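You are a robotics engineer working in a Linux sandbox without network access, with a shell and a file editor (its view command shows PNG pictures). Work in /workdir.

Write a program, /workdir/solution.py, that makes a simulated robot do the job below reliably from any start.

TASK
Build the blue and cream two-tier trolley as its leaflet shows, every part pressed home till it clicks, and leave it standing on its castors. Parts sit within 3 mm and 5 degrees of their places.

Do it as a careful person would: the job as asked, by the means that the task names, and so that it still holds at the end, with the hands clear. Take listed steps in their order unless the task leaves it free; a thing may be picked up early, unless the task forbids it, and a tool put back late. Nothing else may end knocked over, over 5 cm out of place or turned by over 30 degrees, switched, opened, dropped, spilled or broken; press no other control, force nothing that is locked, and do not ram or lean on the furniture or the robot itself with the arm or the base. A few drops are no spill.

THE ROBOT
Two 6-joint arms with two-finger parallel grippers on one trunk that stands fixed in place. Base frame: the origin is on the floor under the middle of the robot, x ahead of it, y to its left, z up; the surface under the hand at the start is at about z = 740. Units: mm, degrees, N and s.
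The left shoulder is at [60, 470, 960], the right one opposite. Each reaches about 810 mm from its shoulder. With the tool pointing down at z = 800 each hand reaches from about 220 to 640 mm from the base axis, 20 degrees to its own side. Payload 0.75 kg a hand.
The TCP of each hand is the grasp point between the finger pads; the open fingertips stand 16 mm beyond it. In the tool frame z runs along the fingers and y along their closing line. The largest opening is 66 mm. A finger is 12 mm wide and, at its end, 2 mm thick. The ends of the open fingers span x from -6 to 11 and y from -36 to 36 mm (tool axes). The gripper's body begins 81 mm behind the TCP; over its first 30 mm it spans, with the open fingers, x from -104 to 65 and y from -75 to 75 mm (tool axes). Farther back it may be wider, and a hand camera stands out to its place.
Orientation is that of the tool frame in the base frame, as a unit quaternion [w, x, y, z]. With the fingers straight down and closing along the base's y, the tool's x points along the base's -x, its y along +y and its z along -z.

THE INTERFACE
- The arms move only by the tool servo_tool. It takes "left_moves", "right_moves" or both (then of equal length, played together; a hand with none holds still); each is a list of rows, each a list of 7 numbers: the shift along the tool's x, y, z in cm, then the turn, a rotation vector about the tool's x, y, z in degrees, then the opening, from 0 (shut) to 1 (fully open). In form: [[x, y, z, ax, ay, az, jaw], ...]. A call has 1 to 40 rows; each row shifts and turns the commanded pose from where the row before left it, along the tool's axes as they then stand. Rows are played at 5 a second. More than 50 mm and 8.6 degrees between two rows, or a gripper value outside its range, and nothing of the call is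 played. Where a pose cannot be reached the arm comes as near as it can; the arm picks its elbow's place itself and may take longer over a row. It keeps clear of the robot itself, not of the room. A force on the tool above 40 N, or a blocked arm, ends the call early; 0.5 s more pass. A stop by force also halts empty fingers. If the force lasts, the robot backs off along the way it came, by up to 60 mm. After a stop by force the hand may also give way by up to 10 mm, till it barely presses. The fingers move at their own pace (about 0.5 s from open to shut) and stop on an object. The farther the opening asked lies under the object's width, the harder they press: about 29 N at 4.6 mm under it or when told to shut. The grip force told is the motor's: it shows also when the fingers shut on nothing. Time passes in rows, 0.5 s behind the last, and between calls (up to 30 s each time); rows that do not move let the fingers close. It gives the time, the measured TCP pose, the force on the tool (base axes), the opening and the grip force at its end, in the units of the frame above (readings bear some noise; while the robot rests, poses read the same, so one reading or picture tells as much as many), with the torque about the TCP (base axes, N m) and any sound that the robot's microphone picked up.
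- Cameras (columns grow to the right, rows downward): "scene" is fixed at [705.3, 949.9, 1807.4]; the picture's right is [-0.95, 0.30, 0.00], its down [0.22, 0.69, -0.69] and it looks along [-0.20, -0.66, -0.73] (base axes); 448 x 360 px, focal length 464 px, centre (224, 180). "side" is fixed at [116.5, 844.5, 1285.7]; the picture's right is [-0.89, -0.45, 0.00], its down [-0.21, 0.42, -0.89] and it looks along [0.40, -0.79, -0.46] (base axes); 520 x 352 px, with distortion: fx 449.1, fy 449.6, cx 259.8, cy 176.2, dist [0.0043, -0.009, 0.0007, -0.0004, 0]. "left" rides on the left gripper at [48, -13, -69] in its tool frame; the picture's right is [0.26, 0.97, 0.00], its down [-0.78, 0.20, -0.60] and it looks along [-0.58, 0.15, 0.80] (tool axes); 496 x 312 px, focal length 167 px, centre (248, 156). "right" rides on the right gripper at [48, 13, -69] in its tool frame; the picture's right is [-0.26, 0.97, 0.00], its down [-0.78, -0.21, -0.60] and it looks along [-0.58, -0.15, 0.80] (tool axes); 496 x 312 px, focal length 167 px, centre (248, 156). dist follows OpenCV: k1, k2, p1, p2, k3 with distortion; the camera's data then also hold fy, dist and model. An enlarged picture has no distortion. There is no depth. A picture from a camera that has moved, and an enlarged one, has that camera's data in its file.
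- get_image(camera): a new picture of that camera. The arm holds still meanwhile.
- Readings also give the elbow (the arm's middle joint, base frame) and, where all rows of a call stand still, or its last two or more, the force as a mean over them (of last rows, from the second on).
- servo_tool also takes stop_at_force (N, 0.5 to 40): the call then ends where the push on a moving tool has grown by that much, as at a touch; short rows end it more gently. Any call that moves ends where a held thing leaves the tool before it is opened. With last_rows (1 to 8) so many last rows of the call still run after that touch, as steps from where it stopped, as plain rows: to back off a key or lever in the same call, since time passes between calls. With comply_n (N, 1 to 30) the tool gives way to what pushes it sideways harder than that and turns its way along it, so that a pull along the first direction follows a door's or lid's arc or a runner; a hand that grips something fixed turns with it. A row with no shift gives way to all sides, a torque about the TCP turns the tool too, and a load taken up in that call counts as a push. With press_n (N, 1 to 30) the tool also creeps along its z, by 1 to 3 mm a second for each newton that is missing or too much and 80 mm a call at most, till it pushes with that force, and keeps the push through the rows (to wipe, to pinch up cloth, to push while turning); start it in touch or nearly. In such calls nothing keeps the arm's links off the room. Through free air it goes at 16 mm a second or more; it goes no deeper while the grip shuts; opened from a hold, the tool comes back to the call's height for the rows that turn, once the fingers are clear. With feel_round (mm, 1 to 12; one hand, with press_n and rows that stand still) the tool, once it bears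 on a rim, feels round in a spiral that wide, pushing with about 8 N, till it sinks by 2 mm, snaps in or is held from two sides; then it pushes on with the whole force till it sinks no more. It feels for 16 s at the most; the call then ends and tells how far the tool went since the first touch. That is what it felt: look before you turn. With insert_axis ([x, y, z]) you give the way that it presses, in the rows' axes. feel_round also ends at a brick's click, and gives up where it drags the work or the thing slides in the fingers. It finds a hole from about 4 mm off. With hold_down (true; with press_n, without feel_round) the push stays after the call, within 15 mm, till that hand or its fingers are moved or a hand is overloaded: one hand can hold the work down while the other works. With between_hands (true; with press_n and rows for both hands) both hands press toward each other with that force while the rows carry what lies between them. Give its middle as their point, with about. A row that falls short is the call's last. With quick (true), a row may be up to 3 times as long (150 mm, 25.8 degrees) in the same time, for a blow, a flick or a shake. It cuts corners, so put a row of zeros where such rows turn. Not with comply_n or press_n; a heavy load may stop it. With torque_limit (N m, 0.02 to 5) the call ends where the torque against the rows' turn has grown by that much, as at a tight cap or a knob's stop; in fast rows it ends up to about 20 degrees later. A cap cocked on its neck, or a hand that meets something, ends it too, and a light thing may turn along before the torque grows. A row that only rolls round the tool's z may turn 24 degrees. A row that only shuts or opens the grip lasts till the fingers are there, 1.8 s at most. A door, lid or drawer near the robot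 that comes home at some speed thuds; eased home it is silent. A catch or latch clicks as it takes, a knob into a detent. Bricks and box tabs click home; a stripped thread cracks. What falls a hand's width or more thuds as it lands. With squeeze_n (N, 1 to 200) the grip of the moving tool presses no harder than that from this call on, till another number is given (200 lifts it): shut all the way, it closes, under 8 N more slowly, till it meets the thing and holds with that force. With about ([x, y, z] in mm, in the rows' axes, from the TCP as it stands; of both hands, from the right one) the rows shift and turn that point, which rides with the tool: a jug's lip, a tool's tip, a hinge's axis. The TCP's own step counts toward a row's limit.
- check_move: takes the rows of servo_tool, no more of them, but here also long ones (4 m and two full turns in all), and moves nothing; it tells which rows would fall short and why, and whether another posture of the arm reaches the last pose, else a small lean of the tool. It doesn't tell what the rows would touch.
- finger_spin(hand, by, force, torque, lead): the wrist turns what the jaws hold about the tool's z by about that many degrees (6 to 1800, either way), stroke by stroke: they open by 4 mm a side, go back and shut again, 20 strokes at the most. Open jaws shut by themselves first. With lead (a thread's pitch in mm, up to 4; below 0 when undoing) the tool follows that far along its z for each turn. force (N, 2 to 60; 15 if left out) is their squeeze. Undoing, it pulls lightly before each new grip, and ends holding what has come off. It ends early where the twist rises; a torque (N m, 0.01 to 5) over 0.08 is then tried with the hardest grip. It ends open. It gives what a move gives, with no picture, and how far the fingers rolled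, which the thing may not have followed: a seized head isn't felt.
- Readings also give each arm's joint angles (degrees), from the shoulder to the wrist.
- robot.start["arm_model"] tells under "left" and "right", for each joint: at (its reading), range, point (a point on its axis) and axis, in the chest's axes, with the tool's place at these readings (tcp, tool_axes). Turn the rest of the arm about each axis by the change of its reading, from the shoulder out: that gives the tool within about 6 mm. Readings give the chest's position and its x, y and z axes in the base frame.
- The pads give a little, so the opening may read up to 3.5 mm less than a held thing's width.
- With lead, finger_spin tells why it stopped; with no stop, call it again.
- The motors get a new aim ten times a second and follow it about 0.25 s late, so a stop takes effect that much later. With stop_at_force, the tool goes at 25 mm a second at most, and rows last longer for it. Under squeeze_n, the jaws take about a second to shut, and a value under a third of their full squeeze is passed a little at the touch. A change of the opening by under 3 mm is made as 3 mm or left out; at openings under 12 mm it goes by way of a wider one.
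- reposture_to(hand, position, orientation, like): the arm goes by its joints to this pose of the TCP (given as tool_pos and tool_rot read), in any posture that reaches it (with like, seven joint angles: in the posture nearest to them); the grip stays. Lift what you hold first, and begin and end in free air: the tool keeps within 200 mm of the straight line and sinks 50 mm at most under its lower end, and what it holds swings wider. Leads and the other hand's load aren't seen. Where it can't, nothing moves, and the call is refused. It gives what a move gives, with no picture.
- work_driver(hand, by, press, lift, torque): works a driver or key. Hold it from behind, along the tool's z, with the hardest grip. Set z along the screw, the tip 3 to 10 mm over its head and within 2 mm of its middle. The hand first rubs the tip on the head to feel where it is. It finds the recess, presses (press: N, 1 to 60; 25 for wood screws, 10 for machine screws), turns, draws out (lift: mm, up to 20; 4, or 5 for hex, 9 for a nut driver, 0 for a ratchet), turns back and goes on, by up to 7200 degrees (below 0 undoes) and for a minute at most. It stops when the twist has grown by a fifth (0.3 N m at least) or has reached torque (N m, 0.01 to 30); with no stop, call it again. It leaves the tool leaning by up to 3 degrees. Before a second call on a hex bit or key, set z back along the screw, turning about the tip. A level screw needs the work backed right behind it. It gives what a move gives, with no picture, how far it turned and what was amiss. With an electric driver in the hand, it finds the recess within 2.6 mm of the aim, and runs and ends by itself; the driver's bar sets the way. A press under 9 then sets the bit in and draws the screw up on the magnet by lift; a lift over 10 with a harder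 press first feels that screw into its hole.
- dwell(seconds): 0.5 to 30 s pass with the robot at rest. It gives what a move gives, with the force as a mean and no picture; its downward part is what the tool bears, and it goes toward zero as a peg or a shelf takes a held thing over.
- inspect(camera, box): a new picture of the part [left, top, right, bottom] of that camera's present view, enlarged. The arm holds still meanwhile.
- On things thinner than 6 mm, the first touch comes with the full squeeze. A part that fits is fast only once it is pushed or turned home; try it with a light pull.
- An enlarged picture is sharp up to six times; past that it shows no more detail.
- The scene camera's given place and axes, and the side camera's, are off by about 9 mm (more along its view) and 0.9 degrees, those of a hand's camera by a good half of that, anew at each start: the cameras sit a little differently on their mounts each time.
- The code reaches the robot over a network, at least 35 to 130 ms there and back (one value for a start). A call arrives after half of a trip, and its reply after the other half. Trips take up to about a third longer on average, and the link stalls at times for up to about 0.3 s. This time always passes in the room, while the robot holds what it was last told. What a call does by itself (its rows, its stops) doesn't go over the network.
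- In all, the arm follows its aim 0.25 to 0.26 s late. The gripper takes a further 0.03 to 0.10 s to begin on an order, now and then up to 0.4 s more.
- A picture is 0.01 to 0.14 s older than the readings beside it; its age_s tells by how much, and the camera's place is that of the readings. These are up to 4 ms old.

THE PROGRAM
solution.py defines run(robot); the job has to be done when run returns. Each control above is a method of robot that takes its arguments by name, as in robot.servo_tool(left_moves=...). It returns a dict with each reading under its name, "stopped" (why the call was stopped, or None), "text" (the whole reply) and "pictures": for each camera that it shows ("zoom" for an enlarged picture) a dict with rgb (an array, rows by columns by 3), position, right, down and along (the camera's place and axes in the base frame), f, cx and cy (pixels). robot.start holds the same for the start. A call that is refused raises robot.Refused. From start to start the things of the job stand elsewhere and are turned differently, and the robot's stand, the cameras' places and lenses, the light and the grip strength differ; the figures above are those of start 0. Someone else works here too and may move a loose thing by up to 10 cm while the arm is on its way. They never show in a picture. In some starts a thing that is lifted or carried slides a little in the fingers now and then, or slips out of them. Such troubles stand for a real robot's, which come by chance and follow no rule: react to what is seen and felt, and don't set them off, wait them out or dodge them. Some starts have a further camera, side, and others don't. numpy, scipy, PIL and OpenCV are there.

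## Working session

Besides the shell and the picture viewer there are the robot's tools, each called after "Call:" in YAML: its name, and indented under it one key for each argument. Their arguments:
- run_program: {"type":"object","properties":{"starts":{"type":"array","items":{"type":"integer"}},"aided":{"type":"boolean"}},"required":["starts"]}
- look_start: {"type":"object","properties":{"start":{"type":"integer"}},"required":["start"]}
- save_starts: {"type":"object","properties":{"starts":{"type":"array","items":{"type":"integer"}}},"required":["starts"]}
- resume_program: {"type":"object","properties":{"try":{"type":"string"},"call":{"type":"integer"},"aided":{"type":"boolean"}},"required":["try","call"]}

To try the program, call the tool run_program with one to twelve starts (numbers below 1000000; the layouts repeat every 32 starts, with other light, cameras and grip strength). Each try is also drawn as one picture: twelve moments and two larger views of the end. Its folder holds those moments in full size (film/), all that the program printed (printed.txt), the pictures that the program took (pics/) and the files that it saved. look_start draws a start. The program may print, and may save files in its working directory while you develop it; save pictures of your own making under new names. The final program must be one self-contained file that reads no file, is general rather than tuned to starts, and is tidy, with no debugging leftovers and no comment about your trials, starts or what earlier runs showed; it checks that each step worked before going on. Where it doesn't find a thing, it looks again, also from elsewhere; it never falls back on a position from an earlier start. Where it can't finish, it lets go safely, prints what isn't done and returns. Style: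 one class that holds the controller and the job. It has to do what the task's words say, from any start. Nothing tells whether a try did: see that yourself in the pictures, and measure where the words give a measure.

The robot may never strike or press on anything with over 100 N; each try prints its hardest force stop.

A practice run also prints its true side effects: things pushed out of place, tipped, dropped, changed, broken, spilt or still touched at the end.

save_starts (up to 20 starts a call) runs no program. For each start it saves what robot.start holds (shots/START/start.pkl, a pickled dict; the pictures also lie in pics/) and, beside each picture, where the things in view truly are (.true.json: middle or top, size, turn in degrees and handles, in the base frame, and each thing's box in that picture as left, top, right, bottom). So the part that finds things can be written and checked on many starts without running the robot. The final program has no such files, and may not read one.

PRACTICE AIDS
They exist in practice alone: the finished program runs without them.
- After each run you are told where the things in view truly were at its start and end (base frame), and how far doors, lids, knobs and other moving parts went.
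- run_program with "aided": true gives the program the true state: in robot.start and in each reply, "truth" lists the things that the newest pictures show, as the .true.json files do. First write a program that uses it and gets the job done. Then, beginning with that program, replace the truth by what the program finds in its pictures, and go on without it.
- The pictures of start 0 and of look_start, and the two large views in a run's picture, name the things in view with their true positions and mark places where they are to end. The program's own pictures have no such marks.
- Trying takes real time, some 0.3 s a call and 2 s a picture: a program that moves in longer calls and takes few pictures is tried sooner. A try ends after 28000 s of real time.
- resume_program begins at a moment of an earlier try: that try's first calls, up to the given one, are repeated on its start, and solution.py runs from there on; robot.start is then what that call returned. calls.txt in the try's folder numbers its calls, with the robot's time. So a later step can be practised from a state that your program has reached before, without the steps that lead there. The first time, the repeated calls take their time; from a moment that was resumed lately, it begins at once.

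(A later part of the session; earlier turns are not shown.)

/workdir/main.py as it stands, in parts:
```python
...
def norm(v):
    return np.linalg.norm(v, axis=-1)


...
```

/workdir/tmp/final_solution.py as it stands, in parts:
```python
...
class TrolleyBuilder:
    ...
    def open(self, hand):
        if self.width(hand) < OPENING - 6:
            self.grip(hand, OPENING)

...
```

```bash
cd /workdir; cat src/70_handle.py
```

```text
    # ------------------------------------------------------------ taking and leaving

    def holds(self, hand):
        """Whether the fingers stand as far apart as their hold should keep them."""
        hold = self.arms[hand].hold
        return hold is not None and HOLDS[hold][1] < self.width(hand) < HOLDS[hold][2]

    def laden(self, hand):
        """Whether the shut fingers have anything at all between them."""
        return self.arms[hand].hold is not None and self.width(hand) > HOLDS["wall"][1]

    def carry(self, hand, posture):
        self.expect(self.travel(hand, posture) and self.laden(hand), f"the {hand} hand lost its load or met something")

    def set_out(self, way, hold):
        """Opens the fingers for a hold and goes to the beginning of a planned way."""
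        self.expect(way, f"a {hold} can't be reached")
        self.grip(way.hand, HOLDS[hold][0])
        self.expect(self.travel(way.hand, way.q[0]), "the arm met something")

    def close_in(self, goals, hold):
        """Takes one or both hands to their goals and shuts them."""
        for hand, T in goals.items():
            self.expect(self.settle(hand, T, PAD, 0.6), "the fingers met something")
        self.grip(list(goals), 0, GENTLE.get(hold, 200))
        for hand in goals:
            self.arms[hand].hold = hold
        self.note("took", hold, [self.width(hand) for hand in goals])
        self.expect(all(map(self.holds, goals)), f"the fingers missed the {hold}")

    def let_go(self, hands, back=45):
        """Opens the fingers of a hand, or of both, a little and draws them back."""
        hands = [hands] if hands in HANDS else hands
        if self.arms[hands[0]].hold:
            self.grip(hands, min(max(HOLDS[self.arms[hands[0]].hold][0], self.width(hands[0]) + 12), OPENING))
        for arm in map(self.arms.get, hands):
            arm.hold, arm.inside, arm.escape, arm.load = None, None, None, NO_LOAD
        self.glide({hand: self.pose(hand) @ shift(-Z * back) for hand in hands})

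    def plan_grasp(self, hand, name, hold, then=None, margin=0):
        """The best way to take a part; then may list ways, in poses of the part, of which one is to follow."""
        tray = self.bearer(self.parts[name].point)
        poses, cost, inside = grasps(hold, self.parts[name].T, self.ground(tray))
        cost = cost + sum(100 for point, failed in self.misses if failed == hold and norm(point - self.parts[name].point) < 6)
        inside = np.broadcast_to(inside, poses.shape)
        if then is not None:
            cost = cost + self.effort(hand, then @ inv(inside)[:, None, None]).min(1)
            cost += np.maximum(30 + 50 * inside[:, 2, 2], 0)
        if then is not None and hold == "cap":  # level fingers would land on the rim before the cap is home
            cost += np.interp(inside[:, 2, 2], [-0.4, -0.16], [0, 30], right=np.inf)
        way = self.plan(hand, approach(poses), cost, margin, opening=HOLDS[hold][0], ignore=[name, tray, "arm"],
                        more=tray and self.trays[tray][2, 2] > 0 and tray_walls(self.trays[tray]))
        if way:
            way.hold, way.inside = hold, inside[way.index]
        return way

    def best_grasp(self, name, holds, taker, **then):
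        """The best way for either hand, rather the taker, to take a part by one of the holds; or None.

        If there is no free way, the fingers may brush the part's neighbours; more so once it has been found out of reach.
        """
        for margin in (0, -3) + (-7,) * bool(self.retries or self.awkwardness(name)):
            ways = [way for hand in HANDS for hold in holds if (way := self.plan_grasp(hand, name, hold, then.get(hand), margin))]
            self.note("grasps", self.parts[name].point, taker, [(way.hand, way.hold, int(way.cost)) for way in ways])
            if ways:
                for way in ways:
                    to_pass = way.hand != taker and bool(self.relays)
                    way.cost += 150 * (way.hand != taker) + (-30 if to_pass else 30) * (way.hold == "stem")
                return min(ways, key=lambda way: way.cost)
        return None

    def keep_grip(self, hand, goal, inside):
        """Notes how a part lies in the fingers, which were meant to be at the goal and have centred it."""
        miss = inv(self.pose(hand)) @ goal
        self.arms[hand].inside = frame(about(1, rotvec(miss[:3, :3])[1]), miss[:3, 3] * [1, 0, 1]) @ inside

    def keep_load(self, hand):
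        """Makes what a hand holds count in its need for room."""
        arm = self.arms[hand]
        self.expect(self.holds(hand), f"the load slipped out of the {hand} hand")
        spheres = np.array(LOADS.get(arm.hold, LOADS.get(KINDS.get(arm.hold))))
        arm.load = np.c_[place(arm.inside, spheres[:, :3]), spheres[:, 3]]

    def take(self, name, way):
        """Picks up a part by a planned way, if a last look shows it where it was."""
        hand, part = way.hand, self.parts[name]
        self.park(OTHER[hand])
        self.set_out(way, way.hold)
        view = self.read(self.picture(hand, part.point, 90), part.kind, part.point)
        view.evidence[view.covered], view.covered = 0.35, view.covered & False  # what is hidden is taken on trust
        self.note("last look", part.kind, agreement([view], part.T, part.kind), support([view], part.T, part.kind), way.cost, way.q[-1])
        self.expect(agreement([view], part.T, part.kind) > 0.3, f"the {part.kind} has moved")
        self.misses.append((part.point, way.hold))
        self.close_in({hand: way.poses[-1]}, way.hold)
        self.keep_grip(hand, way.poses[-1], way.inside)
        self.forget(name)
        self.lift(hand)
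        self.misses.pop()

    def lift(self, hand):
        """Raises a part from the table: straight up or, where something overhangs it, back along the tool."""
        def tightness(T):
            return np.clip(4 - self.room(hand, self.inverse(hand, between(tool, T, 6)), ignore=["table", "arm"]), 0, 30).sum()

        tool = self.pose(hand)
        self.keep_load(hand)
        ends = [shift(Z * up) @ tool @ shift(-Z * back) for up, back in ((55, 0), (25, 40), (3, 60))]
        self.note("lift", [int(tightness(T)) for T in ends])
        self.glide({hand: min(ends, key=tightness)})
        self.keep_load(hand)

    def watch(self, hand):
        """Has the other hand measure how a part has come to lie in the fingers. False if it isn't to be made out."""
        arm, tool = self.arms[hand], self.pose(hand)
        T, kind = tool @ arm.inside, KINDS[arm.hold]
        side = tool[:3, 1] * np.sign(tool[:3, 1] @ (self.arms[OTHER[hand]].shoulder - T[:3, 3]))
        direction = unit((side + (0.4 if kind == "tube" else 1.5) * tool[:3, 2]) * [1, 1, 0]) + 0.6 * Z
        views = self.look_round(kind == "tube", OTHER[hand], tool[:3, 3], 220, direction=direction, ignore=self.trays)
        for view in views:
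            view.covered = self.covered(view)
            slide, moved = slipped(view, T, tool @ shift(PAD / 2))
            self.note("slide", slide, rotvec((inv(tool) @ moved @ inv(arm.inside))[:3, :3]))
            T = moved if abs(slide) > 15 or norm(moved[:3, 2] - T[:3, 2]) > 0.12 else T
        views += self.look_round(2, OTHER[hand], place(T, Z * 8), 180, 80, direction=direction, ignore=self.trays)
        self.park(OTHER[hand])
        if views:
            for view in views:
                view.covered = self.covered(view)
            if kind == "tube":
                T, score = track_tube(views, T, tool @ shift(PAD / 2))
            else:
                T, score = track(views, T, kind, frame(T[:3, :3].T @ tool[:3, :3]))
            self.note("watch", kind, len(views), score, (inv(tool) @ T)[:3, 3] - arm.inside[:3, 3], rotvec((inv(tool) @ T @ inv(arm.inside))[:3, :3]))
            for view in views: view.tube, view.was, view.kind = T, tool @ arm.inside, kind  # note
            if score < 0.28:
                return False
            arm.inside = inv(tool) @ T
            self.keep_load(hand)
        return True

    def receive(self, hand, hold, grips, extra):
        """Shuts a hand on the part that the other holds out. True if it has the part as planned."""
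        def part():
            return self.pose(OTHER[hand]) @ self.arms[OTHER[hand]].inside

        self.grip(hand, HOLDS[hold][0])
        way = self.plan(hand, approach(part() @ grips, (90, 0)), extra, ignore=["arm"])
        self.expect(way and self.travel(hand, way.q[0]), "the hands can't meet")
        grip = grips[way.index]
        self.settle(hand, part() @ grip @ shift(-Z * 30), PAD, 1.5)
        self.settle(hand, part() @ grip, PAD, 0.6)
        self.note("taker", way.cost, way.q[-1], place(inv(self.pose(hand)) @ part() @ grip, PAD) - PAD)
        if norm(place(self.pose(hand), PAD) - place(part() @ grip, PAD)) > 3:
            return False
        self.grip(hand, 0)
        self.arms[hand].hold = hold
        self.note("handed", self.width(hand), place(inv(self.pose(hand)) @ part() @ grip, PAD) - PAD, rotvec((inv(self.pose(hand)) @ part() @ grip)[:3, :3]))
        if self.holds(hand):
            self.keep_grip(hand, part() @ grip, inv(grip))
        return self.holds(hand)

    def hand_over(self, giver, hold, grips, extra, turns):
        """Passes a part to the other hand.

        The grips are tool poses in the part's axes, each with an extra cost; turns are ways to hold the part out.
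        """
        taker = OTHER[giver]
        x, y, index = grid((330, 380, 430), (-80, 0, 80), range(len(turns)))
        meetings = frame(turns[index.astype(int)], np.c_[x, y, 0 * x + TABLE + 170])
        cost = (self.effort(taker, approach(meetings[:, None] @ grips, (90, 0))) + extra).min(1) + np.abs(y) / 20
        self.park(taker)
        way = self.plan(giver, meetings[:, None] @ inv(self.arms[giver].inside), cost, margin=15, ignore=["arm"])
        self.expect(way, "the hands can't meet")
        self.note("meet", meetings[way.index][:3, 3], meetings[way.index][:3, 2], way.cost, way.q[-1])
        self.carry(giver, way.q[0])
        for _ in range(3):
            if self.receive(taker, hold, grips, extra):
                self.let_go(giver, 80)
                return self.keep_load(taker)
            self.let_go(taker, 80)
            self.expect(self.watch(giver), "a part isn't where it was in the fingers")
        raise RuntimeError("a part could not be handed over")

    def clearance(self, points, ignore=()):
        """How far points on the table are from the nearest solid."""
        return np.min([box_distance(solid, points + Z * up) for name, solid in self.solids.items()
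                       for up in (3, 20, 50) if name not in ignore], 0)

    def free_places(self, hand, taker, kind, away):
        """Frames on the table where one hand may lay a part for the taker to get, and their costs."""
        half, pitch, along = LYING[kind]
        spots = self.spots[norm(self.spots - self.arms[hand].shoulder) < 720]
        if away:
            spots = spots[~self.crowding(spots, 75)]
        free = np.minimum(self.clearance(spots), self.inland(spots) - 20)
        worth = (np.minimum(free, 70) - norm(spots - self.pose(hand)[:3, 3]) / 30
                 - np.maximum(norm(spots - self.arms[taker].shoulder) - 540, 0) / 3
                 - np.maximum(norm(spots - self.arms[hand].shoulder) - 560, 0) / 5
                 - sum(np.maximum(50 - norm(spots - point), 0) for point in self.relays))
        spot, yaw = grid(np.argsort(-worth)[:120:3], range(0, 360, 20)).astype(int)
        places = frame(about(2, yaw), spots[spot])
        line = place(places, np.outer(np.linspace(-half, half, 7), X))
        off_table = cKDTree(self.spots).query(line)[0].max(1) > 40
        cost = 3 * np.maximum(30 - self.clearance(line).min(1), 0) + 300 * off_table - worth[spot]
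        again = places[:, None] @ fingers(pitch, np.array([0, 180]), [along, 0, 6])
        q = self.inverse(taker, again.reshape(-1, 4, 4), self.home(taker))
        roomy = self.room(taker, q, 26, NO_LOAD, ["arm", "table"]) > 6
        return places, cost + np.minimum(np.where(roomy, strain(q), np.inf).reshape(-1, 2).min(1), 100)

    def lay_down(self, hand, taker, away=False):
        """Lays a held part on a free place where the taker can get it well. Returns the hand that let it go.

        If asked, the taker's own hand lays it away from the trolley's site. A castor for which the hands
        find no common place goes from hand to hand, or is laid where it can first be taken by its stem.
        """
        arm, kind = self.arms[hand], KINDS[self.arms[hand].hold]
        places, cost = self.free_places(hand, taker, kind, away and hand == taker)
        moves, extra = lowering(arm.hold, arm.inside)
        ways = (places[:, None, None] @ moves @ inv(arm.inside)).reshape(-1, *moves.shape[1:])
        way = self.plan(hand, ways, (cost[:, None] + extra).ravel(), opening=HOLDS[arm.hold][0], load=NO_LOAD)
        if kind == "castor" and hand != taker and (not way or way.cost > 95 or arm.hold == "stem" and len(self.relays) > 1):
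            if arm.hold != "stem":
                return self.lay_down(hand, hand)
            self.pass_castor(hand)
            return self.lay_down(taker, taker, away)
        self.expect(way, "there is no free place on the table")
        spot = places[way.index // len(extra)] @ shift(Z * TUBE_HEIGHTS[1]) @ turn(1, 90)
        self.note("lay", spot[:3, 3], heading(spot[:3, 2]), way.cost, way.q[-1])
        self.carry(hand, way.q[0])
        self.settle(hand, way.poses[1], tolerance=1.5)
        self.follow({hand: np.concatenate([between(a, b, 3) for a, b in zip(way.poses[1:], way.poses[2:])])})
        self.let_go(hand)
        self.relays.append(spot[:3, 3])
        self.register(kind, spot[:3, 3], spot @ shift(-MIDDLE[kind]) if kind == "tube" else None)
        return hand

    def shifting_holds(self, part):
        if part.kind == "cap":
            return ["cap", "lump"]
        holds = ["wheel"] * int(abs(part.T[2, 1]) < 0.6 and len(self.relays) % 4 < 3) + ["stem"] * int(slope(part.T) < 40)
        return holds + ["disc"] * int(abs(part.T[2, 1]) >= 0.6) or ["wheel"]

    def shift_part(self, name, taker, away=False):
        """Moves a castor or cap as lay_down does, or else a neighbour that hems it in. None if nothing can be reached."""
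        point = self.parts[name].point
        near = sorted((norm(self.parts[other].point - point), other) for other in self.measured())
        for apart, name in (pair for pair in near if pair[0] < 90):
            taker = self.nearer(point) if apart else taker
            if way := self.best_grasp(name, self.shifting_holds(self.parts[name]), taker):
                break
        else:
            self.awkward.append(point)
            return None
        self.take(name, way)
        return self.lay_down(way.hand, taker, away)

    # ------------------------------------------------------------ pressing parts home

    def push(self, goals, point, forces):
< truncated lines 261-592 >
...l = site @ shift(Z * STOREY * self.stacked)
        self.find_trolley()
        if norm(place(self.trays[name], SOCKETS) - place(goal, SOCKETS)).max() < 45:
            return
        self.park(*HANDS)
        tray, hand = self.trays[name], self.nearer(self.trays[name][:3, 3] + goal[:3, 3] * Y)
        grips, extra = long_wall_grips()
        extra = extra + self.effort(hand, between(tray, goal, 4) @ grips[:, None])
        way = self.plan(hand, approach(tray @ grips, (70, 0)), extra, opening=HOLDS["wall"][0], ignore=[name])
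        self.note("roll to", tray[:3, 3], goal[:3, 3], way and way.cost)
        if way:
            self.set_out(way, "wall")
            self.close_in({hand: way.poses[-1]}, "wall")
            self.glide({hand: goal @ inv(tray) @ self.pose(hand)}, 4)
            self.set_tray(name, goal)
            self.let_go(hand, 70)
            self.recheck(name, hand)

    def choose_lay_by(self):
        """A free place for the trolley that bares much of the table under and round its site, above all what is new.

        It lies a little aslant, so that no castor runs into what has come to rest against another.
        """
        def bared(site):
            return np.clip(box_distance(box(site, TRAY + [40, 40, 100]), under) / 50, 0, 1)

        moves = flat(grid(range(-80, 121, 20), range(-340, 341, 20)).T)
        moves = moves[np.abs(moves[:, 1] + self.site[1, 3]) < 350]
        under = place(self.site, flat(grid(range(-180, 181, 20), range(-120, 121, 20)).T, -CASTOR_HEIGHT))
        outline = np.r_[SOCKETS - Z * CASTOR_HEIGHT, flat(grid(range(-140, 141, 35), (-80, 80)).T, 5)]
        tracks = place(self.site, outline) + moves[:, None, None] * np.linspace(0, 1, 21)[:, None, None]
        gaps = np.minimum(self.clearance(tracks, self.trolley() + self.loose("cap")), self.inland(tracks) - 10)
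        moves = moves[(gaps >= np.minimum(gaps[:, :1] - 2, 26)).all((1, 2))]
        new = np.prod([1 - 0.95 * bared(site) for site in [self.site] + self.lay_bys], 0)
        worth = [bared(site) @ new / new.sum() for site in shift(moves) @ self.site] + np.minimum(np.abs(moves[:, 0]), 60) / 800
        return shift(moves[worth.argmax()]) @ self.site

    def uncover(self):
        """Rolls the trolley aside, and moves away the parts that lay under it or too close to it."""
        self.lay_bys.append(self.choose_lay_by())
        self.roll_to(self.lay_bys[-1])
        self.park(*HANDS)
        views = self.scan(1)
        self.find_blue_things(views)
        self.list_tubes(self.find_tubes(views))
        for name in self.loose("tube"):
            if box_distance(tray_box(self.site), self.parts[name].point) < 80 and (name := self.measure_tube(name)):
                if way := self.best_grasp(name, ["tube"], self.nearer(self.parts[name].point)):
                    self.take(name, way)
                    self.lay_down(way.hand, way.hand, True)
        self.clear_site(share=False)

    # ------------------------------------------------------------ the tubes

    def fit_tube(self, corner):
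        """Stands a tube in a socket of the blue tray, with the hand on that side."""
        if corner in self.fitted["tube"]:
            return
        self.roll_to(self.site)
        name, hand = self.find_tube(), self.nearer(self.socket("tube", corner))
        ends = self.hook_ways(hand, "tube", corner, YAWS)[:, [0, -1]]
        way = self.best_grasp(name, ["tube"], self.nearer(self.parts[name].point), **{hand: ends})
        if not way:
            raise LookupError("a tube can't be reached")
        self.take(name, way)
        if way.hand != hand:
            giver = self.arms[way.hand]
            giver.inside = giver.inside @ END_FOR_END
            side, along, pitch, flip = grid(range(-60, 61, 30), (45, 55), (10, 20, 30), (0, 180))
            grips = turn(2, heading(giver.inside[2, :3]) + side) @ tube_grips(along, pitch, flip, 10)
            extra = (self.effort(hand, ends @ grips[:, None, None]).min(1) + 30 - pitch + (55 - along) / 2
                     + 6 * np.maximum(10 - hands_gap(way.hand, giver.inside @ grips), 0))
            yaw, tilt, spin = grid(range(0, 360, 45), (0, 45, 90, 135, 180), range(0, 360, 45))
            self.hand_over(way.hand, "tube", grips, extra, about(2, yaw) @ about(1, tilt) @ about(2, spin))
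        self.insert(hand, "tube", corner)

    # ------------------------------------------------------------ the cream tray

    def tray_way(self):
        """Poses of the cream tray on its way onto the tubes; its near side leans down and is hooked on first."""
        along, up, lean, _ = np.r_[[LIGHT_HOOK[0] + [0, 25, 0, 0]], LIGHT_HOOK[:-1], TRAY_LANDING].T
        hinge = Y * SOCKETS[0, 1]
        return (self.trays["blue"] @ shift(hinge + Z * TUBE_TOP) @ turn(0, -lean)
                @ shift(np.outer(up, Z) - np.outer(along, Y) - hinge))

    def fetch_cream_tray(self):
        """Pinches the middle of a long wall and lifts the tray. Returns the hand that has it."""
        self.park(*HANDS)
        self.refind_cream_tray()
        hand = self.nearer(self.trays["cream"][:3, 3])
        grips, extra = long_wall_grips()
        extra = extra + self.effort(hand, self.tray_way()[[0, -1]] @ grips[:, None])
        trays = self.trays["cream"] @ turn(2, np.array([0, 180]))
        way = self.plan(hand, approach(np.concatenate(trays[:, None] @ grips), (70, 0)), np.tile(extra, 2),
                        opening=HOLDS["wall"][0], ignore=["cream", "arm"])
        self.park(OTHER[hand])
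        self.set_out(way, "wall")
        self.note("cream grip", way.index, way.cost, way.q[-1])
        tray = self.trays["cream"] = trays[way.index // len(grips)]
        found = find_pattern(self.picture(hand), tray @ shift(Z * FLOOR))
        self.note("last look tray", found and (len(found.points), found.lead, (inv(tray) @ found.T)[:3, 3]))
        self.expect(found and norm(found.T[:3, 3] - tray[:3, 3]) < 7, "the cream tray has moved")
        self.close_in({hand: way.poses[-1]}, "wall")
        self.arms[hand].inside = inv(self.pose(hand)) @ tray
        del self.solids["cream"]
        self.glide({hand: shift(Z * 90) @ self.pose(hand)})
        self.keep_load(hand)
        return hand

    def put_back(self, hand):
        """Sets the cream tray down where it lay."""
        poses = shift(np.outer([90, 1], Z)) @ self.trays["cream"] @ inv(self.arms[hand].inside)
        way = self.plan(hand, poses[None], load=NO_LOAD, ignore=["cream"])
        self.expect(way, "the cream tray can't be put back")
        self.carry(hand, way.q[0])
        self.glide({hand: poses[1]}, 5)
        self.let_go(hand, 70)
        self.set_tray("cream", self.trays["cream"])

    def watch_tray(self, hand):
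        """Has the other hand measure how the tray hangs in the fingers; returns its pose."""
        arm = self.arms[hand]
        T = next(self.sight_tray("cream", self.pose(hand) @ arm.inside, OTHER[hand]), None)
        self.park(OTHER[hand])
        self.expect(T is not None, "the tray isn't where it was in the fingers")
        self.note("in hand", (inv(self.pose(hand) @ arm.inside) @ T)[:3, 3], rotvec((inv(self.pose(hand) @ arm.inside) @ T)[:3, :3]))
        arm.inside = inv(self.pose(hand)) @ T
        self.keep_load(hand)
        return T

    def lands(self, hand):
        """Whether all the held tray's sockets are on the tubes; if only just, it is first lowered farther."""
        for again in (False, True):
            tray = self.watch_tray(hand)
            depths = TUBE_TOP - place(inv(self.trays["blue"]) @ tray, SOCKETS)[:, 2]
            self.note("depths", depths)
            if again or depths.min() > 4 or depths.max() < 2.5:
                return depths.min() > 4
            self.glide({hand: level(tray, self.site[2, 3] + TUBE_TOP - 12) @ inv(self.arms[hand].inside)}, 3)

    def mount_cream_tray(self):
        """Hooks the cream tray onto the near tubes, lowers it onto the far ones and lets go."""
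        if self.stacked:
            return
        self.roll_to(self.site)
        hand = self.fetch_cream_tray()
        arm, waiting = self.arms[hand], self.joints(hand)
        for aside in (0, 0, 2, -2, 3.5):
            self.recheck("blue", OTHER[hand])
            way = self.plan(hand, self.tray_way()[None, [0, 1, 8, -1]] @ inv(arm.inside), load=NO_LOAD)
            self.expect(way, "the tubes' tops can't be reached")
            self.note("mount", way.cost, way.q[-1])
            self.carry(hand, way.q[0])
            self.watch_tray(hand)
            poses, hinge = shift(-X * aside) @ self.tray_way() @ inv(arm.inside), place(arm.inside, Y * SOCKETS[0, 1])
            self.expect(self.settle(hand, poses[1], hinge, 0.6, 4), "the tray met something")
            self.follow({hand: poses[2:]})
            if self.lands(hand):
                self.stacked = True
                self.set_tray("cream", level(self.pose(hand) @ arm.inside, self.site[2, 3] + STOREY))
                return self.let_go(hand)
            self.glide({hand: shift(Z * 30) @ self.pose(hand)}, 3)
            self.glide({hand: shift(Z * 30) @ self.pose(hand)})
            self.carry(hand, waiting)
        raise RuntimeError("the cream tray didn't go onto the tubes")

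    def all_clicked(self):
        return self.snaps >= sum(map(len, self.fitted.values())) + self.stacked

    def press_cream_tray(self):
        """Presses on the tray's floor with both hands until it clicks."""
        if not self.all_clicked():
            self.find_trolley()
            self.press({hand: place(self.trays["cream"], [90 * SIDE[hand], 0, FLOOR + 2]) for hand in HANDS})
        self.expect(self.all_clicked(), "a joint hasn't clicked")

    # ------------------------------------------------------------ the caps

    def capped(self, corner):
        """Whether a cap is to be seen in a corner of the cream tray."""
        T = shift(self.socket("cap", corner) - Z * SEAT["cap"])
        hand = self.nearer(T[:3, 3])
        self.park(OTHER[hand])
        views = self.look_round(2, hand, place(T, MIDDLE["cap"]), 180, 70, ignore=self.trolley())
        for view in views:
            view.evidence, view.covered = blueness(view.rgb), self.covered(view)
        self.note("capped", corner, len(views), agreement(views, T, "cap"))
        return agreement(views, T, "cap") > 0

    def fit_cap(self, corner):
        """Takes a cap by its head and presses it into the top of a corner."""
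        if corner in self.fitted["cap"]:
            return
        self.roll_to(self.site)
        owner = self.nearer(self.socket("cap", corner))
        for _ in range(6):
            name = self.find("cap", owner)
            for hand in (owner, OTHER[owner]):
                ways = self.hook_ways(hand, "cap", corner, YAWS)
                way = self.plan_grasp(hand, name, "cap", ways[:, [0, -1]])
                if way and way.cost < 200 + 50 * len(self.relays) and self.plan_insertion(hand, "cap", ways, way.inside):
                    self.take(name, way)
                    return self.insert(hand, "cap", corner)
            self.shift_part(name, owner, True)
        raise LookupError("no cap could be taken by its head")

    def finish(self):
        """Presses the joints again if one was heard to come loose, and sees that the trolley stands."""
        for corner in range(4):
            self.fit_cap(corner)
            if not self.all_clicked():
                self.find_trolley()
                mouth = self.socket("cap", corner)
                self.press({self.nearer(mouth): mouth + Z * 15})
        self.press_cream_tray()
        self.find_trolley()

    # ------------------------------------------------------------ the job

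    def free_hands(self):
        """Puts down whatever the hands hold and parks them."""
        escapes = {}
        for hand, arm in self.arms.items():
            if arm.escape is not None and self.holds(hand):
                escapes[hand], arm.escape = arm.escape, None
            elif arm.inside is None or not self.laden(hand):
                self.let_go(hand, 60 if arm.hold or self.room(hand, self.joints(hand)[None])[0] < 15 else 0)
        if escapes:
            first = max(norm(path[:, :3, 3] - self.pose(hand)[:3, 3]).argmin() for hand, path in escapes.items())
            self.follow({hand: path[first:] for hand, path in escapes.items()})
            self.let_go(list(escapes), 60)
        for hand, arm in self.arms.items():
            if arm.hold:
                self.glide({hand: shift(Z * 40) @ self.pose(hand)})
                self.park(OTHER[hand])
                if arm.hold == "tube":
                    self.watch(hand)
                if arm.hold == "wall":
                    self.put_back(hand)
                else:
                    self.lay_down(hand, hand)
        self.park(*HANDS)

    def recover(self):
        """After trouble: frees the hands, and looks where the trolley and the loose parts now are."""
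        self.free_hands()
        if self.site is not None:
            self.take_stock()
            self.search_trays()
        if self.stacked:
            self.fitted["cap"] = set(filter(self.capped, range(4)))
            self.set_tray("cream", self.trays["cream"])

    def persist(self, step, *arguments):
        """Does a step of the job; after trouble it recovers and tries again. False if all tries fail."""
        lacking = False
        for self.retries in range(7):
            try:
                if self.retries:
                    self.recover()
                if lacking and len(self.fitted["cap"]) < 4 and self.site is not None and self.trays["blue"][2, 2] > 0:
                    self.uncover()
                step(*arguments)
                return True
            except Exception as trouble:
                print(f"Trouble: {trouble}.")
                lacking = isinstance(trouble, LookupError)  # a part is missing or out of reach
                self.note("TROUBLE", trouble)
        return False

    def build(self):
        """Does the leaflet's steps in their order, and prints those that could not be done."""
        steps = [("finding the parts", self.survey),
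                 ("castor 1", self.fit_castor, 1), ("castor 2", self.fit_castor, 3), ("making room", self.make_room),
                 ("castor 3", self.fit_castor, 0), ("castor 4", self.fit_castor, 2), ("turning over", self.turn_over),
                 *((f"tube {i + 1}", self.fit_tube, corner) for i, corner in enumerate((3, 2, 1, 0))),
                 ("the cream tray", self.mount_cream_tray), ("pressing it home", self.press_cream_tray),
                 *((f"cap {i + 1}", self.fit_cap, corner) for i, corner in enumerate((3, 1, 2, 0))),
                 ("the last check", self.finish)]
        while steps and self.persist(*steps[0][1:]):
            self.mark(steps[0][0])
            steps.pop(0)
        self.persist(self.free_hands)
        print(f"Not done: {', '.join(step[0] for step in steps)}." if steps else "The trolley is built.")
```

```bash
cd /workdir; grep -h "watch tube" runs/06[5-9]*/notes.txt runs/071*/notes.txt | cut -c1-120 | head -40; echo; grep -h "watch tube" runs/072*/notes.txt | cut -c1-120; grep -c " meet " runs/06[5-9]*/notes.txt runs/07[12]*/notes.txt | grep -v ':0'
```

```text
[757 t1136 v138] watch tube 3 0.56 [1.57 1.   0.29] [26.14  1.36 14.72]
[771 t1151 v142] watch tube 3 0.42 [-0.43 -2.5  -0.25] [ 0.   -0.91 -0.  ]
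[838 t1254 v151] watch tube 3 0.55 [ 1.03 -0.    1.2 ] [25.79 -0.46 15.32]
[852 t1271 v155] watch tube 3 0.56 [-0.51 -0.    0.86] [0. 0. 0.]
[906 t1348 v164] watch tube 3 0.5 [-1.19  0.   -1.06] [-0.   -1.46  0.  ]
[962 t1424 v173] watch tube 3 0.58 [-2.45 -0.5   0.29] [155.99  -0.    89.82]
[976 t1441 v177] watch tube 3 0.48 [ 1.38  1.5  -0.37] [0.   0.96 0.  ]
[808 t1157 v144] watch tube 3 0.55 [-0.61  0.   -0.94] [25.86 -0.46 15.21]
[822 t1173 v148] watch tube 3 0.53 [-1.45 -0.5   1.46] [-0.   -0.96 -0.  ]
[889 t1277 v156] watch tube 2 0.46 [ 1.35 -1.5   0.36] [103.83   0.59 -60.15]
[904 t1304 v159] watch tube 2 0.46 [ 0.   1.5 -0. ] [ 0.  0. -0.]
[954 t1371 v168] watch tube 3 0.52 [ 1.76  0.   -0.46] [170.    -0.    59.16]
[968 t1386 v172] watch tube 3 0.51 [-2.69  0.    1.71] [ 0.   -0.46  0.  ]
[1025 t1466 v181] watch tube 3 0.49 [2.36 1.   0.82] [169.66  -0.    60.13]
[1043 t1486 v185] watch tube 3 0.48 [-0.15 -0.   -1.11] [ 0. -0.  0.]
[735 t1062 v129] watch tube 3 0.44 [ 0.5  -1.   -0.87] [26.02 -0.   14.93]
[749 t1078 v133] watch tube 3 0.42 [-1.61  0.5   0.8 ] [-0.   -0.47 -0.  ]
[810 t1168 v142] watch tube 3 0.47 [ 1.49 -1.   -1.42] [-130.17   -0.17   74.53]
[824 t1184 v146] watch tube 3 0.44 [-0.25  2.   -0.43] [ 0.    0.52 -0.  ]
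[880 t1260 v155] watch tube 3 0.58 [ 0.94 -1.    0.33] [169.7   -0.    60.03]
[894 t1274 v159] watch tube 3 0.54 [-2.38  2.    0.73] [-0.   -0.46  0.  ]
[943 t1344 v168] watch tube 3 0.54 [ 0.94 -2.    0.33] [169.59  -0.    60.33]
[960 t1362 v172] watch tube 3 0.45 [0.  2.5 0. ] [0. 0. 0.]
[787 t1133 v137] watch tube 3 0.52 [-1.74  0.5  -0.99] [25.93  0.91 15.08]
[801 t1148 v141] watch tube 3 0.53 [-0.43 -0.5  -0.25] [-0. -0.  0.]
[824 t1180 v145] watch tube 3 0.55 [-0.87  0.   -0.5 ] [-0.  0. -0.]
[893 t1282 v154] watch tube 3 0.51 [ 1.37  1.5  -0.37] [26.02 -0.   14.93]
[907 t1298 v158] watch tube 3 0.5 [-3.21 -1.    1.58] [-0.   -0.93 -0.  ]
[961 t1373 v167] watch tube 3 0.5 [-1.12  0.    0.05] [ 0.   -0.49 -0.  ]
[1012 t1448 v175] watch tube 2 0.63 [ 2.44  1.   -0.76] [ 0.   -0.47 -0.  ]
[688 t1035 v122] watch tube 3 0.4 [ 2.21  0.5  -0.26] [ 0.   -0.49  0.  ]
[712 t1072 v126] watch tube 3 0.51 [-0.76 -0.5   1.3 ] [-25.72  -1.41 -15.45]
[726 t1087 v130] watch tube 3 0.51 [-0.43  1.   -0.26] [-0. -0. -0.]
[786 t1183 v139] watch tube 3 0.33 [ 3.08 -0.   -7.36] [-26.63   4.75 -13.83]
[801 t1201 v143] watch tube 3 0.31 [-2.87  0.5   0.92] [ 0.   -0.62  0.  ]
[851 t1275 v152] watch tube 3 0.45 [ 3.52  0.   -0.89] [169.46  -0.    60.7 ]
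[865 t1292 v156] watch tube 3 0.53 [-3.32  0.5   1.94] [ 0.   -1.78  0.  ]
[920 t1370 v165] watch tube 3 0.43 [ 3.54 -2.5  -0.93] [169.93  -0.    59.36]
[934 t1388 v169] watch tube 3 0.31 [-2.83  0.5   0.58] [-0.   -1.34 -0.  ]
[768 t1115 v134] watch tube 3 0.39 [-0.5  -0.5   0.86] [25.79 -0.92 15.32]

[728 t1034 v130] watch tube 3 0.45 [-1.57 -1.5   0.27] [-131.35   -0.53   72.45]
[742 t1049 v134] watch tube 3 0.48 [2.01 2.   0.58] [ 0.    1.48 -0.  ]
[812 t1153 v143] watch tube 3 0.51 [ 1.37 -1.   -0.35] [25.79 -0.   15.32]
[826 t1171 v147] watch tube 3 0.42 [-1.02  1.5   1.72] [-0.   -0.93 -0.  ]
[878 t1244 v156] watch tube 3 0.42 [ 1.76  0.5  -0.96] [-0.   -0.96 -0.  ]
[891 t1262 v159] watch tube 3 0.43 [-1.6  -0.5  -0.85] [ 0.  -0.5 -0. ]
[984 t1383 v181] watch tube 3 0.39 [ 0.18 -2.    0.69] [155.2   -0.    91.18]
[998 t1401 v185] watch tube 3 0.35 [-1.86  2.5   1.18] [ 0.   -2.08  0.  ]
[1049 t1474 v194] watch tube 3 0.45 [ 1.88  0.   -0.67] [ 0. -0. -0.]
[841 t1151 v159] watch tube 3 0.34 [ 5.57 -0.   -5.6 ] [26.47  4.1  14.14]
[855 t1166 v163] watch tube 3 0.44 [-1.11 -0.5   0.  ] [-0.   -0.45 -0.  ]
[878 t1198 v167] watch tube 3 0.51 [-0.68  0.5  -0.89] [ 0.    0.45 -0.  ]
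[941 t1289 v176] watch tube 3 0.4 [ 1.38  0.5  -0.37] [26.    0.92 14.96]
[955 t1304 v180] watch tube 3 0.4 [-0.63 -0.5   3.15] [-0.   -2.77 -0.  ]
[1000 t1366 v189] watch tube 3 0.39 [-0.7   1.   -1.87] [ 0.   -3.08 -0.  ]
[1161 t1577 v221] watch tube 2 0.55 [-0.31  0.   -1.55] [ 0.   -0.56 -0.  ]
[896 t1216 v159] watch tube 3 0.44 [-1.99 -0.   -0.55] [-26.09   0.46 -14.8 ]
[910 t1230 v163] watch tube 3 0.44 [1.55 0.   0.31] [-0.   -0.49 -0.  ]
[978 t1328 v172] watch tube 3 0.4 [ 0.12  0.   -2.2 ] [-26.24   1.92 -14.55]
[992 t1342 v176] watch tube 3 0.39 [ 0.4  -0.5   1.37] [-0. -1. -0.]
[1045 t1413 v185] watch tube 3 0.56 [0.47 0.   0.17] [169.    -0.    61.96]
[1059 t1428 v189] watch tube 3 0.57 [-1.63  0.5   1.53] [ 0. -0.  0.]
[1251 t1684 v226] watch tube 3 0.53 [-0.  -0.5 -0. ] [157.07  -0.    87.91]
[1265 t1698 v230] watch tube 3 0.52 [-0.49  1.    0.87] [ 0.  -0.9  0. ]
[726 t1056 v126] watch tube 3 0.46 [-1.97 -0.5   0.59] [-129.44    0.18   75.8 ]
[740 t1072 v130] watch tube 3 0.44 [ 3.33  1.   -0.26] [ 0.    0.48 -0.  ]
[763 t1105 v134] watch tube 3 0.46 [-1.64 -0.5  -0.78] [-0.   -0.51  0.  ]
[826 t1202 v143] watch tube 3 0.53 [-0.43 -0.5   0.25] [-155.95   -0.     89.88]
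[840 t1218 v147] watch tube 3 0.54 [-0.68  0.5  -0.19] [ 0.   -0.49  0.  ]
[893 t1293 v156] watch tube 3 0.46 [ 0.86  1.5  -1.55] [-0.   -1.91  0.  ]
[1073 t1545 v192] watch tube 3 0.49 [ 0.62  0.5  -0.92] [-0.   -0.49  0.  ]
[657 t938 v117] watch tube 3 0.43 [1.11 0.5  0.13] [168.96   0.   -62.07]
[670 t954 v120] watch tube 3 0.41 [-2.01 -1.5   1.8 ] [-0.  0. -0.]
[782 t1100 v142] watch tube 3 0.44 [ 0.43  1.5  -0.25] [130.44   0.36 -74.06]
[796 t1116 v146] watch tube 3 0.39 [ 1.36 -1.    0.35] [-0.    1.03  0.  ]
[866 t1219 v155] watch tube 3 0.4 [-0.25 -0.5   0.43] [25.96 -0.46 15.03]
[880 t1234 v159] watch tube 3 0.44 [ 0.5  -1.5  -0.86] [-0.    0.93  0.  ]
[934 t1309 v168] watch tube 3 0.56 [ 1.89 -0.5  -0.66] [-0.  0. -0.]
[1120 t1571 v205] watch tube 3 0.5 [ 1.11 -0.5   0.12] [ 0.   0.5 -0. ]
[707 t990 v127] watch tube 3 0.42 [0.61 1.5  0.94] [25.81 -0.45 15.29]
[721 t1007 v131] watch tube 3 0.41 [ 0.26 -2.   -0.43] [-0.    0.45  0.  ]
[786 t1096 v139] watch tube 3 0.42 [ 1.3   0.5  -0.74] [156.58   0.   -88.78]
[799 t1110 v142] watch tube 3 0.42 [-1.11 -0.5   0.06] [-0.    0.23 -0.  ]
[912 t1262 v164] watch tube 3 0.54 [-1.9  -0.5   1.71] [-129.36    0.18   75.93]
[926 t1278 v168] watch tube 3 0.57 [ 1.04  0.5  -1.18] [-0.   -0.48  0.  ]
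[978 t1346 v177] watch tube 3 0.43 [ 1.74  0.   -0.99] [ 0. -0.  0.]
[1182 t1623 v217] watch tube 3 0.51 [-0.43  0.   -0.26] [154.77  -0.    91.9 ]
[1196 t1638 v221] watch tube 3 0.49 [ 0.87 -0.    0.49] [-0.    1.08 -0.  ]
[760 t1092 v136] watch tube 3 0.49 [ 1.04 -1.    1.2 ] [25.82 -0.45 15.28]
[774 t1109 v140] watch tube 3 0.47 [-1.36  1.    0.33] [-0.  -0.9  0. ]
[834 t1207 v148] watch tube 2 0.47 [-0. -1.  0.] [103.67  -0.   -60.43]
[845 t1221 v151] watch tube 2 0.5 [0.25 1.   0.43] [-0.    0.51  0.  ]
[900 t1297 v160] watch tube 3 0.45 [ 3.06  0.5  -1.03] [169.07  -0.    61.77]
[914 t1312 v164] watch tube 3 0.46 [-3.35 -0.5   1.95] [ 0.  -0.9  0. ]
[964 t1386 v173] watch tube 3 0.43 [ 1.74  1.5  -0.41] [168.84  -0.    62.4 ]
[979 t1405 v177] watch tube 3 0.47 [-0.82 -0.5   0.76] [-0. -0.  0.]
[828 t1222 v145] watch tube 2 0.54 [ 1.87 -0.    1.74] [25.64 -0.45 15.58]
[842 t1238 v148] watch tube 2 0.47 [-1.38  0.5  -2.54] [-0.    1.34 -0.  ]
[912 t1344 v157] watch tube 3 0.41 [ 0.87 -0.5   0.5 ] [-26.06   0.   -14.87]
[929 t1364 v161] watch tube 3 0.42 [-2.71  1.    0.72] [ 0.   -0.97  0.  ]
[980 t1439 v170] watch tube 3 0.54 [ 2.87 -0.5  -0.55] [168.89  -0.    62.25]
[994 t1455 v174] watch tube 3 0.54 [-4.01 -0.5   2.24] [ 0.   -0.46  0.  ]
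[1158 t1694 v207] watch tube 3 0.49 [ 1.81  0.   -0.17] [158.12  -0.    86.01]
[1172 t1710 v211] watch tube 3 0.49 [0.44 0.   0.24] [-0. -0.  0.]
runs/065_start117/notes.txt:6
runs/065_start54/notes.txt:5
runs/065_start56/notes.txt:4
runs/065_start60/notes.txt:6
runs/065_start61/notes.txt:6
runs/065_start85/notes.txt:6
runs/065_start87/notes.txt:6
runs/065_start93/notes.txt:6
runs/066_start128/notes.txt:6
runs/066_start129/notes.txt:6
runs/066_start130/notes.txt:6
runs/066_start131/notes.txt:3
runs/066_start132/notes.txt:6
runs/066_start133/notes.txt:6
runs/066_start134/notes.txt:9
runs/066_start135/notes.txt:6
runs/067_start136/notes.txt:6
runs/067_start137/notes.txt:6
runs/067_start138/notes.txt:6
runs/067_start139/notes.txt:6
runs/067_start140/notes.txt:6
runs/067_start141/notes.txt:6
runs/067_start142/notes.txt:7
runs/067_start163/notes.txt:6
runs/068_start143/notes.txt:6
runs/068_start144/notes.txt:6
runs/068_start145/notes.txt:6
runs/068_start146/notes.txt:6
runs/068_start147/notes.txt:6
runs/068_start148/notes.txt:6
runs/068_start149/notes.txt:6
runs/068_start174/notes.txt:6
runs/069_start150/notes.txt:6
runs/069_start151/notes.txt:6
runs/069_start152/notes.txt:6
runs/069_start153/notes.txt:6
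runs/069_start154/notes.txt:6
runs/069_start155/notes.txt:6
runs/069_start156/notes.txt:6
runs/069_start157/notes.txt:8
runs/071_start158/notes.txt:4
runs/071_start159/notes.txt:6
runs/072_start158/notes.txt:6
runs/072_start167/notes.txt:6
runs/072_start168/notes.txt:7
runs/072_start169/notes.txt:6
runs/072_start170/notes.txt:7
runs/072_start171/notes.txt:7
runs/072_start172/notes.txt:6
runs/072_start173/notes.txt:6
```

```bash
cd /workdir; python3 - <<'E'
import re,glob,numpy as np
for run in ['065','066','067','068','069','071','072']:
    v=[]
    for f in sorted(glob.glob(f'runs/{run}_*/notes.txt')):
        for l in open(f):
            if ' taker ' in l:
                a=[float(x) for x in re.findall(r'\[([^\]]*)\]',l)[-1].split()]
                v.append(np.linalg.norm(a))
    v=np.array(v); print(run,len(v),np.round(np.sort(v)[::-1][:8],2),np.round(np.median(v),2))
E
grep -n "def track_tube" -A22 src/*.py | cut -c1-170; grep -n "def settle" -A32 src/50_control.py | cut -c1-170
```

```text
065 46 [3.3  2.83 2.68 2.6  2.26 2.26 2.14 2.01] 1.09
066 51 [3.3  3.02 2.84 2.76 2.35 2.28 2.25 2.21] 1.2
067 50 [3.23 3.13 2.95 2.91 2.9  2.51 2.41 2.28] 1.08
068 49 [3.3  2.73 2.73 2.15 2.03 1.95 1.92 1.75] 0.85
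069 53 [3.33 3.28 2.79 2.65 2.6  2.43 2.35 2.35] 1.18
071 13 [8.44 3.2  2.03 1.92 1.54 1.22 1.19 0.59] 1.19
072 51 [8.04 3.96 3.06 2.98 2.71 2.42 2.37 2.22] 1.27
src/30_parts.py:212:def track_tube(views, T, grip):
src/30_parts.py-213-    """Finds the low end of a tube that may have moved a little from T in fingers at the pose grip; with a score.
src/30_parts.py-214-
src/30_parts.py-215-    First comes the axis, with sharp edges beside it and no clutter between them, and then the end along it.
src/30_parts.py-216-    """
src/30_parts.py-217-    def facing(view):
src/30_parts.py-218-        sight = T[:3, 3] - view.T[:3, 3]
src/30_parts.py-219-        across = unit(np.cross(T[:3, 2], sight))
src/30_parts.py-220-        normal = unit(np.diff(project(view, T[:3, 3] + np.outer([0, 1], across)), axis=0)[0])
src/30_parts.py-221-        return across, np.cross(across, T[:3, 2]) * np.sign(sight @ T[:3, 2]), normal
src/30_parts.py-222-
src/30_parts.py-223-    held, poses = (inv(T) @ grip)[2, 3], T @ turn(2, heading((inv(T) @ grip)[:3, 1]) - 90)
src/30_parts.py-224-    top, tip, aside = grid(range(-3, 4), np.arange(-12, 12.1, 0.5), np.arange(-2.5, 2.6, 0.5))
src/30_parts.py-225-    poses = poses @ frame(about(1, np.degrees((top - tip) / held)), np.c_[tip, aside, 0 * tip])
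src/30_parts.py-226-    axes = place(poses, np.outer(np.linspace(6, max(held, 40), 24), Z))
src/30_parts.py-227-    score = -top ** 2 / 300 - tip ** 2 / 3000 - aside ** 2 / 150
src/30_parts.py-228-    for view in views:
src/30_parts.py-229-        across, _, normal = facing(view)
src/30_parts.py-230-        edge, clutter = sharpness(view, axes[:, :, None] + np.outer([-6.1, 6.1, -4.5, -2, 2, 4.5], across), normal, 0.35)
src/30_parts.py-231-        score += (edge[..., :2].mean((1, 2)) - clutter[..., 2:].mean((1, 2))) / len(views)
src/30_parts.py-232-    T, ends = poses[score.argmax()], np.arange(30, -30.1, -0.5)
src/30_parts.py-233-    axis, total = place(T, np.outer(ends, Z))[:, None], -(ends / 25) ** 2
src/30_parts.py-234-    for view in views:
271:    def settle(self, hand, T, point=np.zeros(3), tolerance=0.4, weights=0.6):
272-        """Glides to a pose and corrects what is left over, unless something holds it up. False if it doesn't get there."""
273-        def miss():
274-            left = inv(T) @ self.pose(hand)
275-            return np.hypot(norm(place(left, point) - point), weights / 2 * norm(rotvec(left[:3, :3])))
276-
277-        arm = self.arms[hand]
278-        if miss() > 4 and not self.glide({hand: T}, 6, comply_n=30):
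279-            return False
280-        for limit in [tolerance] * 5 + [2.5] * 3:
281-            if arm.command is not None and np.abs(arm.command - command_for(self.joints(hand), arm.sense))[:3].max() > 1.1:
282-                self.note("held up", miss())
283-                return miss() < 3
284-            if not limit < miss() < 15:
285-                break
286-            if not self.follow({hand: [self.eased(hand, T, point, weights)]}, comply_n=30):
287-                return False
288-        return miss() < 5
289-
290-    def grip(self, hands, opening, squeeze=200):
291-        """Opens or shuts the fingers of a hand, or of several, to an opening in mm and with at most that force."""
292-        hands = [hands] if hands in HANDS else hands
293-        for hand in hands:
294-            self.arms[hand].opening = opening
295-        self.call("servo_tool", **{h + "_moves": [[0] * 6 + [opening / OPENING]] * 2 for h in hands}, squeeze_n=squeeze)
296-
297-    # ------------------------------------------------------------ looking
298-
299-    def picture(self, hand, target=None, size=None):
300-        """A picture from a hand; with a target, enlarged to take in size mm around it."""
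301-        self.call("dwell", seconds=0.5)
302-        q = self.joints(hand)
303-        T = self.forward(hand, q) @ self.arms[hand].eye
```

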